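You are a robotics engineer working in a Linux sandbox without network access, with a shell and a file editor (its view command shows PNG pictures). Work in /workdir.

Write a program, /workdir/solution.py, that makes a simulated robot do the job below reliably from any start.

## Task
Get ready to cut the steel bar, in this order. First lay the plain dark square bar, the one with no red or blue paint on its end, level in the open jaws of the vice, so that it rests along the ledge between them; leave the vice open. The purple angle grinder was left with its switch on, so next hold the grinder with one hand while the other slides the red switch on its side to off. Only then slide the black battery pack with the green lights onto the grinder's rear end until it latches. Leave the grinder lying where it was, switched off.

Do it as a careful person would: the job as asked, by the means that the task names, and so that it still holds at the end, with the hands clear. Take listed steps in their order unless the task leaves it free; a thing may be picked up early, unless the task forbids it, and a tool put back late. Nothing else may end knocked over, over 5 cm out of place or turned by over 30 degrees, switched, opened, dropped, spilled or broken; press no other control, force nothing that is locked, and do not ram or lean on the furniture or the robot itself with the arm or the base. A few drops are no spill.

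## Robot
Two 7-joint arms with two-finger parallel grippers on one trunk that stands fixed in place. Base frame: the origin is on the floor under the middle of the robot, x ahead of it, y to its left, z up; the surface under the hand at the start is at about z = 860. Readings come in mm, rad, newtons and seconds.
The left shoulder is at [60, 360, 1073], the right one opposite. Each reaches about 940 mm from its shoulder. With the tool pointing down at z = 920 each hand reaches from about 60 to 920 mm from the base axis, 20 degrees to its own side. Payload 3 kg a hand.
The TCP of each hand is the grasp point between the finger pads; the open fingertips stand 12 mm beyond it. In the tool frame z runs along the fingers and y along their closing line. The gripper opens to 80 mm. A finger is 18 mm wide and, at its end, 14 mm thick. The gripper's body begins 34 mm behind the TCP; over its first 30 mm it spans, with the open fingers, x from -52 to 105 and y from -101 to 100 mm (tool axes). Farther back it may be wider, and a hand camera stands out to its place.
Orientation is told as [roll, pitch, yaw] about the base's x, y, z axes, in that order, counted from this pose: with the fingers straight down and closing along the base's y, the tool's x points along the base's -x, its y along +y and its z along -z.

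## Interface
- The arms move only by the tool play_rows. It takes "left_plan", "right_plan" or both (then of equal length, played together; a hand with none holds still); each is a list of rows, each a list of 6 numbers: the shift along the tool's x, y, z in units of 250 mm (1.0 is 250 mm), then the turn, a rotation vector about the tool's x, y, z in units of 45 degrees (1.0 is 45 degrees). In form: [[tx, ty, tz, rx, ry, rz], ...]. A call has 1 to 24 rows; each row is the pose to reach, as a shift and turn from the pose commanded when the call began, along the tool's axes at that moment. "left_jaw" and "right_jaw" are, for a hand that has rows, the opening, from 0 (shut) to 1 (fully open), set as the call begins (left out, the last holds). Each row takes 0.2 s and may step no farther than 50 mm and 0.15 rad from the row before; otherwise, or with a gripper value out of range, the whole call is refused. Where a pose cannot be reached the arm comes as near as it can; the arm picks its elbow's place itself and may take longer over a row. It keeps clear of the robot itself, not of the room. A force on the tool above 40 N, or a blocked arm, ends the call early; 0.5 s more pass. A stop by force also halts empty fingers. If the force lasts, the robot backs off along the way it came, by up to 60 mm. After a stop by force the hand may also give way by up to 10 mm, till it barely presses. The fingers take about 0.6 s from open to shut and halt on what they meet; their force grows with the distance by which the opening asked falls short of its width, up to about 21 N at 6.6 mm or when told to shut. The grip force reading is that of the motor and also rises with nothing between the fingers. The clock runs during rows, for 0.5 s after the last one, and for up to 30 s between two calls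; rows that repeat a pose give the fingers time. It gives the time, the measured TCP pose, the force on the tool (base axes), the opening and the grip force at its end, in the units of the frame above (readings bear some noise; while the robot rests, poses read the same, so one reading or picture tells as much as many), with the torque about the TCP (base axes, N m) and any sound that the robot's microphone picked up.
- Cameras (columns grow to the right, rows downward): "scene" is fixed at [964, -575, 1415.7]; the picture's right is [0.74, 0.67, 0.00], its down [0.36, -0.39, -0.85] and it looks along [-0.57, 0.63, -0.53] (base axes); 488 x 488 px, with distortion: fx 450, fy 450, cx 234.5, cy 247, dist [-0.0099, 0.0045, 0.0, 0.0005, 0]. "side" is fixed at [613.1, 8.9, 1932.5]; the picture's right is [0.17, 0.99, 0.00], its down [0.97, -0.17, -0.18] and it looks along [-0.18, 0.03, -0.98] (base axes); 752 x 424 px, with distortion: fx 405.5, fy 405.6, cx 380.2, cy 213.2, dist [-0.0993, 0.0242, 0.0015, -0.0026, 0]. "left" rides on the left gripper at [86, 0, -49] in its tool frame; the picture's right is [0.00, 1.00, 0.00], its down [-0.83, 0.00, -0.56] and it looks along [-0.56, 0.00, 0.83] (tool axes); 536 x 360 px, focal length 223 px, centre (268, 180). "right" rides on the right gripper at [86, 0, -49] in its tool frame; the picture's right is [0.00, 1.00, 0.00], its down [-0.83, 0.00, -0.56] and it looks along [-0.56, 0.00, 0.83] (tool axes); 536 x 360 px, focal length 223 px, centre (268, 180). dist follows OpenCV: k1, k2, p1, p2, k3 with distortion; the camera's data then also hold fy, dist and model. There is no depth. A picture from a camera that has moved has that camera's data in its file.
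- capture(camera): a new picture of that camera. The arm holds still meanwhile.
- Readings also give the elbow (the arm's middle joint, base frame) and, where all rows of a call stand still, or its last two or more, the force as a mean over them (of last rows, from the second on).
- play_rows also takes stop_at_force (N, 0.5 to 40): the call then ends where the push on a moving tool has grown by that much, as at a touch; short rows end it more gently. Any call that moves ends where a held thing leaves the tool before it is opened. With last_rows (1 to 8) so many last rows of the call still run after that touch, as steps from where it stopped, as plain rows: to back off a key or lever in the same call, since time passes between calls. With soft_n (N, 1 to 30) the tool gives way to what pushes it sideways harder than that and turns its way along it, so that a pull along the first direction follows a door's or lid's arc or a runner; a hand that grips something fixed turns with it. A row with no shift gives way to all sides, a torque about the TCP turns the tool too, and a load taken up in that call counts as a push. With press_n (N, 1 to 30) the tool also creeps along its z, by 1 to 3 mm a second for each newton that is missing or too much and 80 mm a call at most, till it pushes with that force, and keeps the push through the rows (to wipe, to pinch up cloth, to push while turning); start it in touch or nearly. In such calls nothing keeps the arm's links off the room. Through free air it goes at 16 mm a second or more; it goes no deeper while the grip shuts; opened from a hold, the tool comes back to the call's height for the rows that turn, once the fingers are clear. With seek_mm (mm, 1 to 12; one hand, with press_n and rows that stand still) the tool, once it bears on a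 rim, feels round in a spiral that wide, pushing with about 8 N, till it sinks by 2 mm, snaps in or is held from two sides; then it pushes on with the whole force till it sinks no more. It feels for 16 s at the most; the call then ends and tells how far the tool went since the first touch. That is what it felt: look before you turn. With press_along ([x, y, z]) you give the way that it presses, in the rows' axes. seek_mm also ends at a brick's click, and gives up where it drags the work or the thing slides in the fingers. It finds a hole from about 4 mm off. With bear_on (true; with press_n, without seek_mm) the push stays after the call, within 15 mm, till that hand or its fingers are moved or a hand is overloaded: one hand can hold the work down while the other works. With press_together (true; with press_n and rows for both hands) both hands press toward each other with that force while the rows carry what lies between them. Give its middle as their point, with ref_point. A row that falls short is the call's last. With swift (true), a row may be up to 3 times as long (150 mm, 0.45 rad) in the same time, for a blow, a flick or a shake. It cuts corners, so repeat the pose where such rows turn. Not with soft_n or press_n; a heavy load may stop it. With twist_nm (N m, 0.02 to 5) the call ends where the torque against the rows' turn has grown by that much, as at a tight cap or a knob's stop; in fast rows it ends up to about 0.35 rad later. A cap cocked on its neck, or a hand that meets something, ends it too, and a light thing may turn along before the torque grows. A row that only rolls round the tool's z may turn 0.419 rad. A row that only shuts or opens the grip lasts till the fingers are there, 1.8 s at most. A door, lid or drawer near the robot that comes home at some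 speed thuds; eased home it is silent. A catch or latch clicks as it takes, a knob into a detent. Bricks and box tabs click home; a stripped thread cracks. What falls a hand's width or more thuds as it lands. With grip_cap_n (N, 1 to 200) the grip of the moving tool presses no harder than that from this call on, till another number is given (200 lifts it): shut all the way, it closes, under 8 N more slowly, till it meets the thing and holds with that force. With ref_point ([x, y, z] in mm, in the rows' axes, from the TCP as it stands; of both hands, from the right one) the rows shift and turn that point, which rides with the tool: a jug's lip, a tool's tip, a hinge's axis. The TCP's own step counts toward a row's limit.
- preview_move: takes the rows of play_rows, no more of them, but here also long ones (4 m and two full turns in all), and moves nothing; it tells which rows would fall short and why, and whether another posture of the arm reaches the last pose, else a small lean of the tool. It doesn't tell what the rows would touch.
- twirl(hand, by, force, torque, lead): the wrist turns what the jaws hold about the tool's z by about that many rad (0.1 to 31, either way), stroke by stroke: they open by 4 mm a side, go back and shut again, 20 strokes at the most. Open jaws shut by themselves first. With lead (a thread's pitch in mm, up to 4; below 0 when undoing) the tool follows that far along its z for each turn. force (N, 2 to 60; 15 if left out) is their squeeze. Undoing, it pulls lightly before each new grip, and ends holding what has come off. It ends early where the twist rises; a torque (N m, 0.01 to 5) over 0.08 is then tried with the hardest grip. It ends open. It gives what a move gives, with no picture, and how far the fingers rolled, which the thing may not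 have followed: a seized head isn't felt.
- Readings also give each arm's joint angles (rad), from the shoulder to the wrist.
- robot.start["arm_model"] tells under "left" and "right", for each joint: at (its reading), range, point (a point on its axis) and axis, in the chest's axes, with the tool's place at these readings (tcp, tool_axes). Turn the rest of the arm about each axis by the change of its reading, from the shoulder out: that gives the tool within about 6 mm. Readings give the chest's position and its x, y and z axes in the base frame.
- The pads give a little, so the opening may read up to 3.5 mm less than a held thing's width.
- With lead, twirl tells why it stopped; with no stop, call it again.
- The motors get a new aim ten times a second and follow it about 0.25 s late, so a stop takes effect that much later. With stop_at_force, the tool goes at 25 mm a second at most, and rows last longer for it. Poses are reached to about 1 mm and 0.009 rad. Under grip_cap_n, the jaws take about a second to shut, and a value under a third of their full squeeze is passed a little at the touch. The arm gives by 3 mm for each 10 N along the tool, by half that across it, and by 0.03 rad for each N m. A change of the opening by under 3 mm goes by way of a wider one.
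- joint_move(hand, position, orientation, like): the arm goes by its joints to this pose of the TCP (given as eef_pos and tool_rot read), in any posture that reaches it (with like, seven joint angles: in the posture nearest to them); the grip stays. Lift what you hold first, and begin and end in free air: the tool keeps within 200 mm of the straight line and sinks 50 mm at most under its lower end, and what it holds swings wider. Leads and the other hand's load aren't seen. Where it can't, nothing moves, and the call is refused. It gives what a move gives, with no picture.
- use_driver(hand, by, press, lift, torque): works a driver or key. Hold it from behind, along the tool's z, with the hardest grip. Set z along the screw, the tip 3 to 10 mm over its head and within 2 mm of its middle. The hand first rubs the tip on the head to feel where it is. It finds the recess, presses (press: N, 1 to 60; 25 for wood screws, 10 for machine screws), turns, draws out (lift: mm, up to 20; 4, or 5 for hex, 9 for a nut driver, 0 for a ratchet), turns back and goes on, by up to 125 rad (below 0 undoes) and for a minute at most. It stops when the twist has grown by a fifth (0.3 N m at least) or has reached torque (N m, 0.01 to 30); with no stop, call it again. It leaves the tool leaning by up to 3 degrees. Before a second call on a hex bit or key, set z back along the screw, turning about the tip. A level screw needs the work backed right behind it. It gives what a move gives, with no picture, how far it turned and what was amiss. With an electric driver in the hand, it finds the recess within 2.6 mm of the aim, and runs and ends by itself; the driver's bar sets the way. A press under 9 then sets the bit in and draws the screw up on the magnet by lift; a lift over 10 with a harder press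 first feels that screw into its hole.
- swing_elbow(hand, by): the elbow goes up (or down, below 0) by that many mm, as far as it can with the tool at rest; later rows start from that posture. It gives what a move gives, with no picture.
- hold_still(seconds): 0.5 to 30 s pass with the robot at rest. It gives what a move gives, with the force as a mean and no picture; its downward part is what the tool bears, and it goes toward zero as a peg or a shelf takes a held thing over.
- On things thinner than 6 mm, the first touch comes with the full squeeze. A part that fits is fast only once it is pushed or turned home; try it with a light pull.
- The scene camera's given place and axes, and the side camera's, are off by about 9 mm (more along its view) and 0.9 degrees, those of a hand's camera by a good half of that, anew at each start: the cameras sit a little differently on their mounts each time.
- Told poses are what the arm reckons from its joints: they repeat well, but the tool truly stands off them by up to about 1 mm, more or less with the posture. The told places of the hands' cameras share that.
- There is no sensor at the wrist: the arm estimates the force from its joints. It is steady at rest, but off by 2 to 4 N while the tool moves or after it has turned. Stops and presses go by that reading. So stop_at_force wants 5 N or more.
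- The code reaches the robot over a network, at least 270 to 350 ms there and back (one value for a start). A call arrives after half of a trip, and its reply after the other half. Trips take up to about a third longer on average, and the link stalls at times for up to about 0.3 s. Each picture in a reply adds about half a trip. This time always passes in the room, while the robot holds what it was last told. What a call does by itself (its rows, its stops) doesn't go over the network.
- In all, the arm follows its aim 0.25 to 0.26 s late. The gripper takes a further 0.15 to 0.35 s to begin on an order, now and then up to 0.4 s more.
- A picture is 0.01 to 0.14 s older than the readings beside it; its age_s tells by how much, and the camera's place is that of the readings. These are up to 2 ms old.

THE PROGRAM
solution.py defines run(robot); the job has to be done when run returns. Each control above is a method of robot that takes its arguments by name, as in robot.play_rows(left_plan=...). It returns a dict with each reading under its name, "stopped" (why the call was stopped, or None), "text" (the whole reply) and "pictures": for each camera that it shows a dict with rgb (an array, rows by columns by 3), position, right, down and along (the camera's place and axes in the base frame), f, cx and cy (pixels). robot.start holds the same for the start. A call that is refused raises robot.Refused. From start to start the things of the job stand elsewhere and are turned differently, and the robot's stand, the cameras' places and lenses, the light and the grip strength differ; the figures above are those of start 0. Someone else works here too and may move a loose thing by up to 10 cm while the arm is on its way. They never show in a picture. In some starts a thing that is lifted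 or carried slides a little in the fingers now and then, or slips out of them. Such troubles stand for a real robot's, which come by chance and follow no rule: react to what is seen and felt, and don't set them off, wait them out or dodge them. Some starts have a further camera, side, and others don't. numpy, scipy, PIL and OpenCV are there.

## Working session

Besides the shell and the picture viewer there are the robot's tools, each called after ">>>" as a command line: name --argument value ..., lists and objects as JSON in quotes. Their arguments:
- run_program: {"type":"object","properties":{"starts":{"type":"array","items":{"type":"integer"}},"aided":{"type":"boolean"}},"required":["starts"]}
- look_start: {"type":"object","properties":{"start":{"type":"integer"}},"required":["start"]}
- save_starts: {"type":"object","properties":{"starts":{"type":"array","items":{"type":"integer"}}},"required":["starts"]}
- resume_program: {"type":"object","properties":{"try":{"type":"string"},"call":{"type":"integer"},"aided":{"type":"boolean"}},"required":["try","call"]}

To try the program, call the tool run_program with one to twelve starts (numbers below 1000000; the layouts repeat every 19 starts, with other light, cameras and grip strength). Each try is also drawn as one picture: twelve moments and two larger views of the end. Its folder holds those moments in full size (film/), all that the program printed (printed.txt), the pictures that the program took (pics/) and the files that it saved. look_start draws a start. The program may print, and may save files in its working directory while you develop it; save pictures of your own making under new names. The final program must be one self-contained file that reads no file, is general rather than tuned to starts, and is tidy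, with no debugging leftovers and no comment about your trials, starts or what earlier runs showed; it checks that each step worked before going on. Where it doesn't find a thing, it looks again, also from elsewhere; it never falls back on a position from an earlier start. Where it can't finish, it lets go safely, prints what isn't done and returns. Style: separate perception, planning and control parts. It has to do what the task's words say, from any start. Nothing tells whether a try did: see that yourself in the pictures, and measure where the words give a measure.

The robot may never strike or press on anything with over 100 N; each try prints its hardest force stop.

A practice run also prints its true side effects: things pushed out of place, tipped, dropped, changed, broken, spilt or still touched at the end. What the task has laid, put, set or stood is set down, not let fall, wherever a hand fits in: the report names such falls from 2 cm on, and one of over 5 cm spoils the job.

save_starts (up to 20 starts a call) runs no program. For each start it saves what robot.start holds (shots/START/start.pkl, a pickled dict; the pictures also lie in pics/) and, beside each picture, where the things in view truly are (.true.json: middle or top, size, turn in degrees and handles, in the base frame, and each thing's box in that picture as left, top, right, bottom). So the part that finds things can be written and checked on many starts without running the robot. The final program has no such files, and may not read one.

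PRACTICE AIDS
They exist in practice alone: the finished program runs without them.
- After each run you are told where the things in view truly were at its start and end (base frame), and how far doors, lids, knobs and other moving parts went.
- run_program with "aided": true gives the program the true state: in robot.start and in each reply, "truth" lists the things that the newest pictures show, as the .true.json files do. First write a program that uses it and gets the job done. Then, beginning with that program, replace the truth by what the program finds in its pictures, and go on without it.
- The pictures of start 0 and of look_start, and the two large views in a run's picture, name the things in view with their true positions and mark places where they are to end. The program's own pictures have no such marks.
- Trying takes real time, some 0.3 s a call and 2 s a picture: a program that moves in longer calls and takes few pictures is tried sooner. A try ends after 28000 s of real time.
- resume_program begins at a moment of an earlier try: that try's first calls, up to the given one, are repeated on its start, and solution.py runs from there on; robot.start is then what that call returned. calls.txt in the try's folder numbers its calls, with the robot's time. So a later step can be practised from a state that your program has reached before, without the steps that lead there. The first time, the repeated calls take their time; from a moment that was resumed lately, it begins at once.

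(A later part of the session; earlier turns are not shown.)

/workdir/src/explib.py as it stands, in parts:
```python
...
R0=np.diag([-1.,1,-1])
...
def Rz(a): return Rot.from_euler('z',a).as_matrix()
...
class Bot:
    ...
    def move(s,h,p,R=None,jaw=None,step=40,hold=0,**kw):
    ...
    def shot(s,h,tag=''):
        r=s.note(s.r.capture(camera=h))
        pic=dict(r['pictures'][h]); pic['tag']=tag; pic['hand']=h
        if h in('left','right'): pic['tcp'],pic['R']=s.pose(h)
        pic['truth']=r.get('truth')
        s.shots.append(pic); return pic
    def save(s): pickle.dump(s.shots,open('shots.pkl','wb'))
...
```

View /workdir/v/m.png

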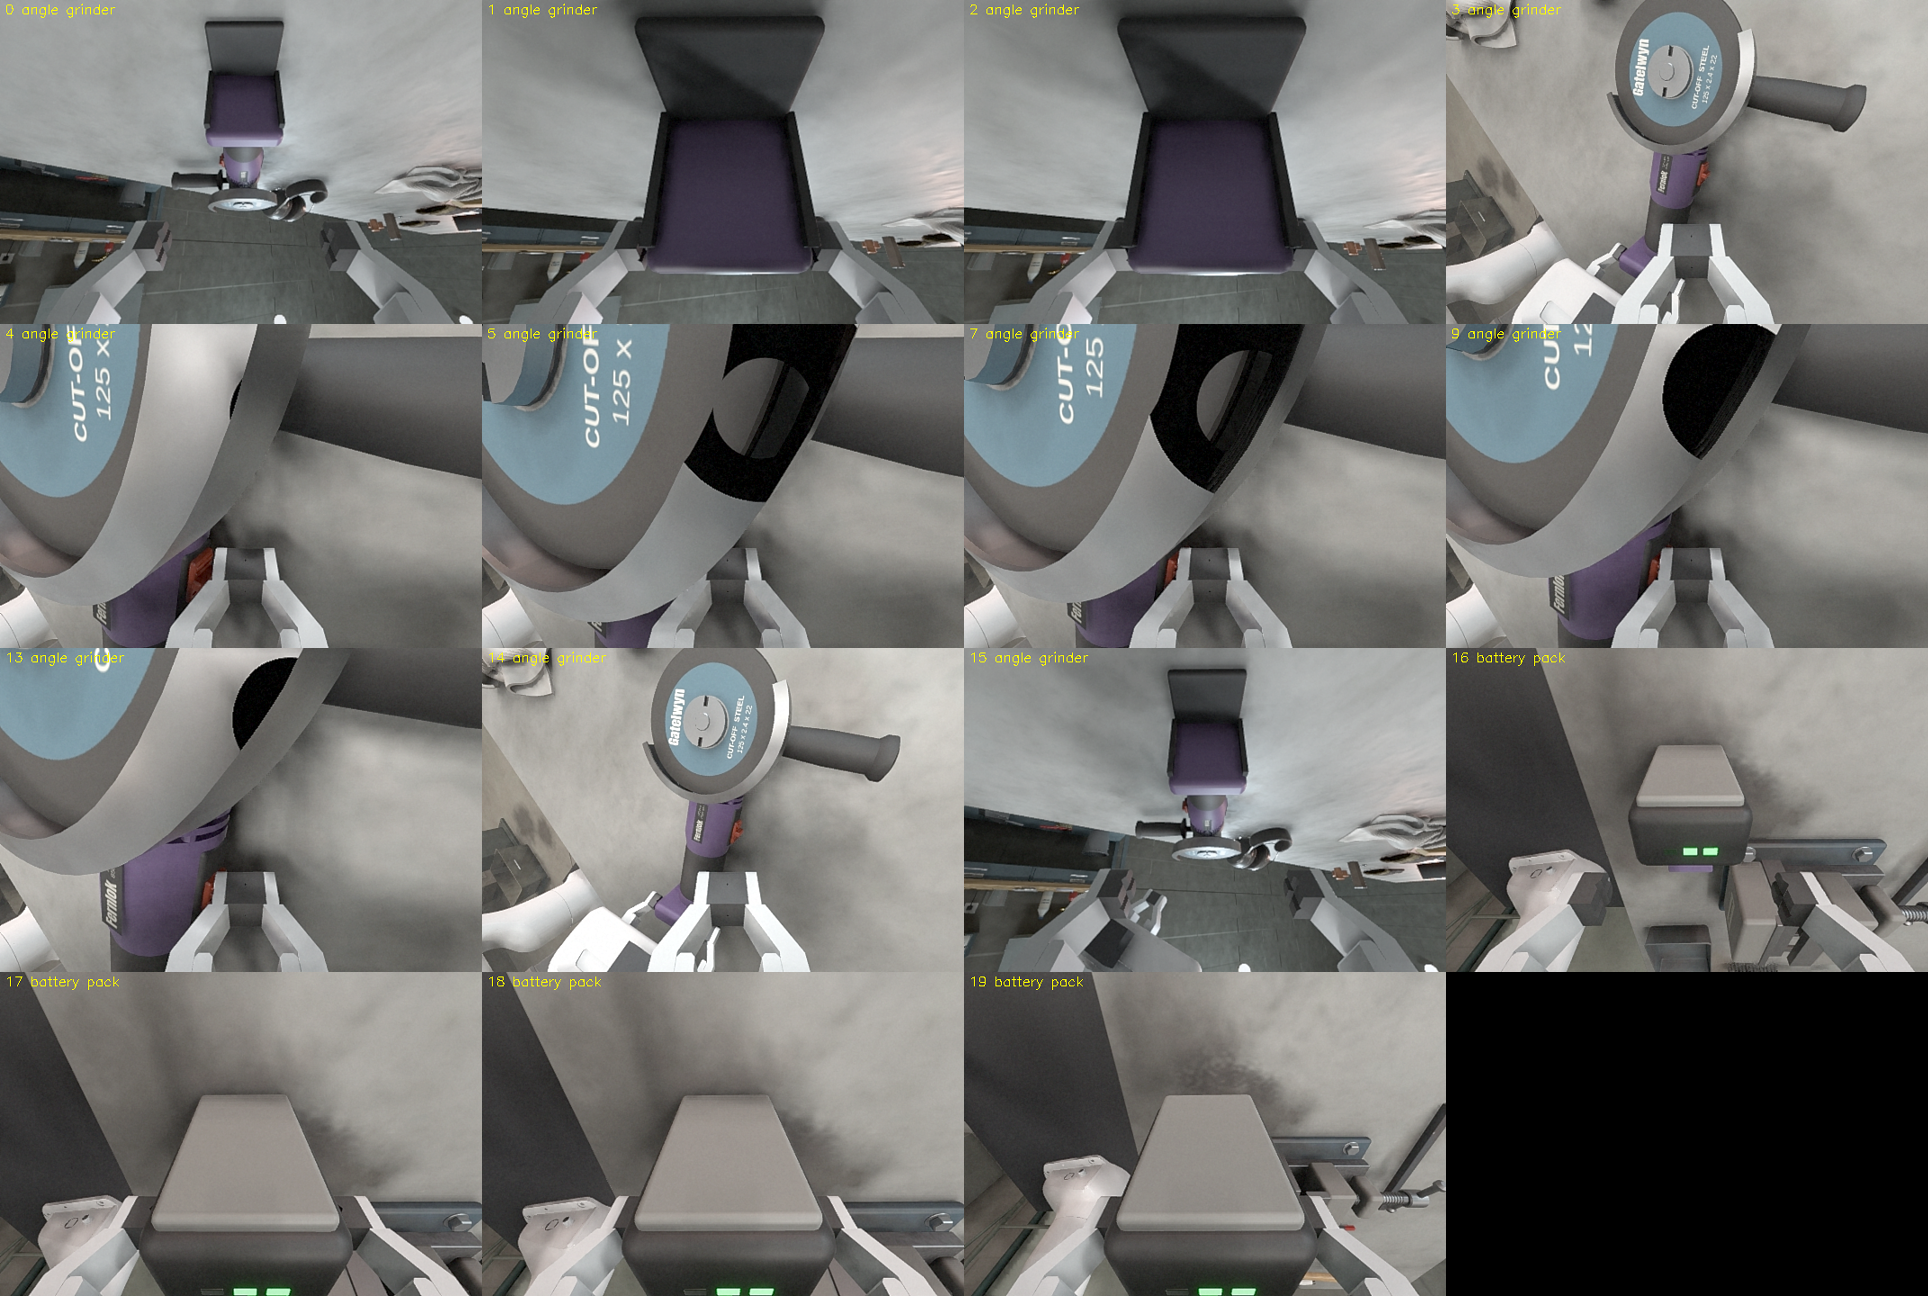

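View /workdir/runs/005_start0/film.png

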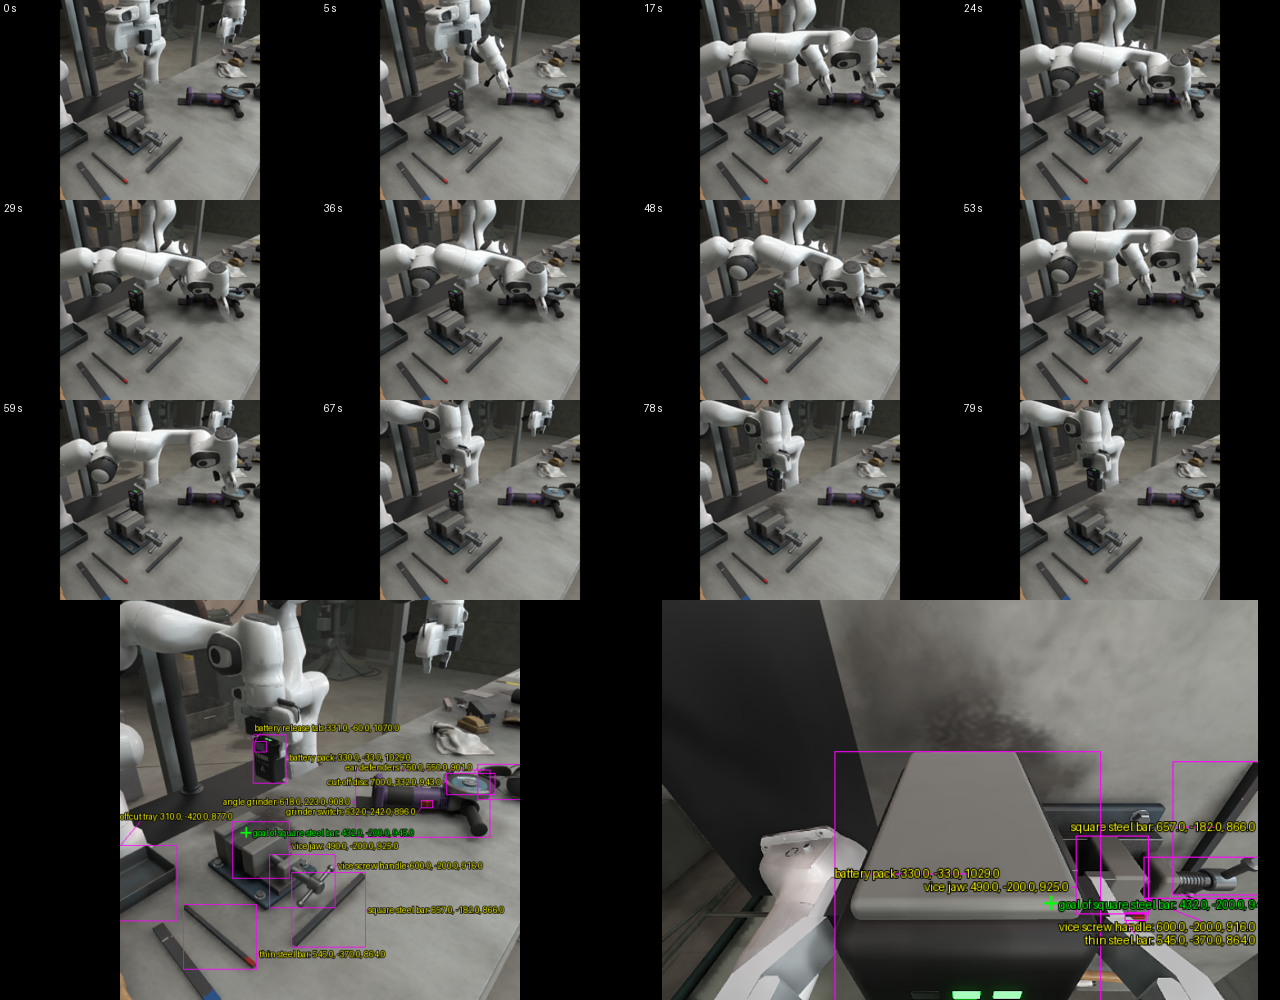

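```bash
cd /workdir; tail -3 runs/005_start0/calls.txt; cat > src/e5.py <<'E'
def run(robot):
    b=Bot(robot)
    def st(r,h='right',tag=''): print(tag,r['time_s'],'loc',((np.array(r[h+'_eef_pos'])-O)@G).round(1),r[h+'_tool_rot'],'F',(r[h+'_contact_force']@G).round(1),'T',r[h+'_wrist_torque'],'w',r[h+'_grip_width'],r['stopped'] and r['stopped'][:60],r.get('heard'))
    def tr(h,*names):
        p=b.shot(h,names[0]); print('     ',[(t['name'],((t['centre']-O)@G).round(1).tolist(),t.get('now'),t.get('yaw'),t.get('tilt')) for t in p['truth'] if t['name'] in names])
    O=np.array([699.8,332.3,860]); gy=35.2*D; G=Rz(gy)
    W=lambda *p:O+G@np.array(p,float)
    print(list(robot.start))
    for a in(-30,30,90,150,215.2):
        st(b.move('right',np.array([330,-35,1080.])+(W(-271.5,0,220)-[330,-35,1080])*(a+90)/305.2,Rz(a*D)@R0))
    R=Rz(215.2*D)@R0
    tr('right','battery pack','angle grinder')
    st(b.move('right',W(-271.5,0,185),R,step=5,stop_at_force=8)); tr('right','battery pack','angle grinder')
    for z in(172,166,160,154,148,135,120,110,105,100,96,92,88,84):
        r=b.move('right',W(-271.5,0,z),R,step=2,stop_at_force=15,hold=2); st(r,tag=str(z)); tr('right','battery pack','angle grinder')
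        if r['right_contact_force'][2]>20: break
    b.save()
E
cat src/explib.py src/kin0.py src/e5.py > solution.py
```

```text
45 75.4 s capture
46 78.3 s play_rows
47 78.7 s capture
```

>>> resume_program --try "runs/005_start0" --call 66 --aided true

```text
refused: call: 1 to 47 in that try
```

```bash
cd /workdir && ls -la . src runs && cat src/explib.py src/kin0.py src/e5.py
```

```text
.:
total 96
drwxr-xr-x  8 agent agent  4096 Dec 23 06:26 .
drwxr-xr-x 22 root  root   4096 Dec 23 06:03 ..
-rw-r--r--  1 agent agent  3098 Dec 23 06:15 ba0.py
-rw-r--r--  1 agent agent   890 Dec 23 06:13 mont.py
-rw-r--r--  1 agent agent  1088 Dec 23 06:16 orth.py
drwxr-xr-x  2 agent agent  4096 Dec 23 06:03 pics
drwxr-xr-x  6 agent agent  4096 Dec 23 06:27 runs
drwxr-xr-x 21 agent agent  4096 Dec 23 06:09 shots
-rw-r--r--  1 agent agent  5738 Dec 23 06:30 solution.py
drwxr-xr-x  2 agent agent  4096 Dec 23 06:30 src
-rw-r--r--  1 agent agent  3364 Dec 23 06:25 srch.py
-rw-r--r--  1 agent agent  1337 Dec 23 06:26 srch2.py
drwxr-xr-x  3 agent agent  4096 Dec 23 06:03 start0
-rw-r--r--  1 agent agent   587 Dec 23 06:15 t1.py
-rw-r--r--  1 agent agent   707 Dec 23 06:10 tbl.py
-rw-r--r--  1 agent agent 24946 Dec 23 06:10 tbl.txt
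drwxr-xr-x  2 agent agent  4096 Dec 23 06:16 v

runs:
total 24
drwxr-xr-x 6 agent agent 4096 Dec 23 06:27 .
drwxr-xr-x 8 agent agent 4096 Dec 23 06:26 ..
drwxr-xr-x 4 agent agent 4096 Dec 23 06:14 002_start0
drwxr-xr-x 4 agent agent 4096 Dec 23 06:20 003_start1
drwxr-xr-x 4 agent agent 4096 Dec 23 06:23 004_start0
drwxr-xr-x 4 agent agent 4096 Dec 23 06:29 005_start0

src:
total 36
drwxr-xr-x 2 agent agent 4096 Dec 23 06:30 .
drwxr-xr-x 8 agent agent 4096 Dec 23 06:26 ..
-rw-r--r-- 1 agent agent 1702 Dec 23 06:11 e1.py
-rw-r--r-- 1 agent agent 2211 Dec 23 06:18 e2.py
-rw-r--r-- 1 agent agent 1418 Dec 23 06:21 e3.py
-rw-r--r-- 1 agent agent 2657 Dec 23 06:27 e4.py
-rw-r--r-- 1 agent agent 1201 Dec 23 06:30 e5.py
-rw-r--r-- 1 agent agent 1997 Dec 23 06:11 explib.py
-rw-r--r-- 1 agent agent 2540 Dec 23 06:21 kin0.py
import numpy as np, json, time, pickle
from scipy.spatial.transform import Rotation as Rot
R0=np.diag([-1.,1,-1])
def rpy2R(r): return Rot.from_euler('xyz',r).as_matrix()@R0
def R2rpy(R): return Rot.from_matrix(R@R0.T).as_euler('xyz')
def Rz(a): return Rot.from_euler('z',a).as_matrix()
def Ry(a): return Rot.from_euler('y',a).as_matrix()
def Rx(a): return Rot.from_euler('x',a).as_matrix()
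D=np.pi/180
class Bot:
    def __init__(s,robot):
        s.r=robot; s.last=robot.start; s.shots=[]
    def pose(s,h): return np.array(s.last[h+'_eef_pos']),rpy2R(s.last[h+'_tool_rot'])
    def note(s,r):
        if 'left_eef_pos' in r: s.last=r
        return r
    def rows(s,h,p,R,step=40,rstep=0.13):
        p0,Ra=s.pose(h)
        d=Ra.T@(np.array(p)-p0); w=Rot.from_matrix(Ra.T@R).as_rotvec()
        n=max(1,int(np.ceil(max(np.linalg.norm(d)/step,np.linalg.norm(w)/rstep))))
        return [list(np.r_[d*k/n/250,w*k/n/(np.pi/4)]) for k in range(1,n+1)]
    def move(s,h,p,R=None,jaw=None,step=40,hold=0,**kw):
        if R is None: R=s.pose(h)[1]
        while True:
            rows=s.rows(h,p,R,step); rows+=[rows[-1]]*hold
            a={h+'_plan':rows[:24]}
            if jaw is not None: a[h+'_jaw']=jaw
            r=s.note(s.r.play_rows(**a,**kw))
            if r['stopped']: print('stopped',r['stopped'])
            if len(rows)<=24 or r['stopped']: break
        return r
    def shot(s,h,tag=''):
        r=s.note(s.r.capture(camera=h))
        pic=dict(r['pictures'][h]); pic['tag']=tag; pic['hand']=h
        if h in('left','right'): pic['tcp'],pic['R']=s.pose(h)
        pic['truth']=r.get('truth')
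        s.shots.append(pic); return pic
    def save(s): pickle.dump(s.shots,open('shots.pkl','wb'))
def truth(r):
    t=r['truth']
    if isinstance(t,dict): t=t.get('things',t)
    return {x['name']:x for x in t}
CAM=np.array([86,0,-49.]); ALONG=np.array([-0.5635,0,0.826])
def view(target,yaw,tilt,dist):
    R=Rz(yaw)@Ry(tilt)@R0
    return np.array(target)-R@ALONG*dist-R@CAM,R
class Arm:
    """Kinematics of one arm, for many postures at once."""
    def __init__(s,start,h):
        m=start['arm_model'][h]; C=np.array(start['chest axes']).T; c=np.array(start['chest position'])
        s.at=np.array(m['at']); s.lo,s.hi=np.array(m['range']).T
        s.pt=np.array(m['point'])@C.T+c; ax=np.array(m['axis'])@C.T; s.ax=ax/np.linalg.norm(ax,axis=1,keepdims=True)
        s.tcp=C@m['tcp']+c; u,_,v=np.linalg.svd(C@np.array(m['tool_axes']).T); s.R=u@v
        s.K=np.array([np.cross(np.eye(3),a) for a in s.ax]); s.KK=s.K@s.K
    def fk(s,q):
        d=q-s.at; n=len(q); R=np.tile(np.eye(3),(n,1,1)); t=np.zeros((n,3)); P=[];A=[]
        for j in range(7):
            P.append(R@s.pt[j]+t); A.append(R@s.ax[j])
            R=R@(np.eye(3)+np.sin(d[:,j,None,None])*s.K[j]+(1-np.cos(d[:,j,None,None]))*s.KK[j])
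            t=P[-1]-R@s.pt[j]
        return R@s.tcp+t,R@s.R,np.stack(P,1),np.stack(A,1)
    def ik(s,p,R,q,it=60,rest=None):
        q=np.array(q,float); mid=(s.lo+s.hi)/2; half=(s.hi-s.lo)/2
        rest=np.array([0,0,0,1.9,0,1.4,-0.785]) if rest is None else rest
        for k in range(it):
            pp,RR,P,A=s.fk(q)
            e=np.c_[(p-pp)/300,Rot.from_matrix(R@RR.transpose(0,2,1)).as_rotvec()]
            J=np.concatenate([np.cross(A,pp[:,None]-P)/300,A],2).transpose(0,2,1)
            Ji=J.transpose(0,2,1)@np.linalg.inv(J@J.transpose(0,2,1)+np.eye(6)*2e-3)
            z=(q-mid)/half; g=(-z**7*0.6+(rest-q)*[.1,.05,.15,0,.05,0,0])*(k<it-8)
            dq=(Ji@(e-(J@g[...,None])[...,0])[...,None])[...,0]+g
            dq*=np.minimum(1,0.4/(abs(dq).max(1,keepdims=True)+1e-9))
            q=np.clip(q+dq,s.lo+0.03,s.hi-0.03)
        return q,np.linalg.norm(e,axis=1)
    def solve(s,p,R):
        seeds=np.array([[0,0,0,1.9,0,1.4,a] for a in(-3,-1.9,-0.8,0.4,1.6)])
        q,e=s.ik(np.array(p,float),R,seeds); m=np.minimum(q-s.lo,s.hi-q).min(1)
        k=np.argmax(np.minimum(m,0.6)-100*e); return q[k],e[k],m[k]
def jmove(b,h,p,R):
    if not hasattr(b,'arms'): b.arms={k:Arm(b.r.start,k) for k in('left','right')}
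    q,e,m=b.arms[h].solve(p,R); t0=b.last['time_s']
    try:
        r=b.note(b.r.joint_move(hand=h,position=[float(x) for x in p],orientation=[float(x) for x in R2rpy(R)],like=[float(x) for x in q]))
    except b.r.Refused as ex:
        print('refused',ex,q.round(2),e,m); return b.last
    print('jm',h,np.round(p),'t',round(r['time_s']-t0,1),'q',q.round(2),'got',np.round(r[h+'_joint angles'],2),'e %.3f m %.2f'%(e,m),np.round(b.pose(h)[0]-p,1),r['stopped'])
    return r
def run(robot):
    b=Bot(robot)
    def st(r,h='right',tag=''): print(tag,r['time_s'],'loc',((np.array(r[h+'_eef_pos'])-O)@G).round(1),r[h+'_tool_rot'],'F',(r[h+'_contact_force']@G).round(1),'T',r[h+'_wrist_torque'],'w',r[h+'_grip_width'],r['stopped'] and r['stopped'][:60],r.get('heard'))
    def tr(h,*names):
        p=b.shot(h,names[0]); print('     ',[(t['name'],((t['centre']-O)@G).round(1).tolist(),t.get('now'),t.get('yaw'),t.get('tilt')) for t in p['truth'] if t['name'] in names])
    O=np.array([699.8,332.3,860]); gy=35.2*D; G=Rz(gy)
    W=lambda *p:O+G@np.array(p,float)
    print(list(robot.start))
    for a in(-30,30,90,150,215.2):
        st(b.move('right',np.array([330,-35,1080.])+(W(-271.5,0,220)-[330,-35,1080])*(a+90)/305.2,Rz(a*D)@R0))
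    R=Rz(215.2*D)@R0
    tr('right','battery pack','angle grinder')
    st(b.move('right',W(-271.5,0,185),R,step=5,stop_at_force=8)); tr('right','battery pack','angle grinder')
    for z in(172,166,160,154,148,135,120,110,105,100,96,92,88,84):
        r=b.move('right',W(-271.5,0,z),R,step=2,stop_at_force=15,hold=2); st(r,tag=str(z)); tr('right','battery pack','angle grinder')
        if r['right_contact_force'][2]>20: break
    b.save()
```

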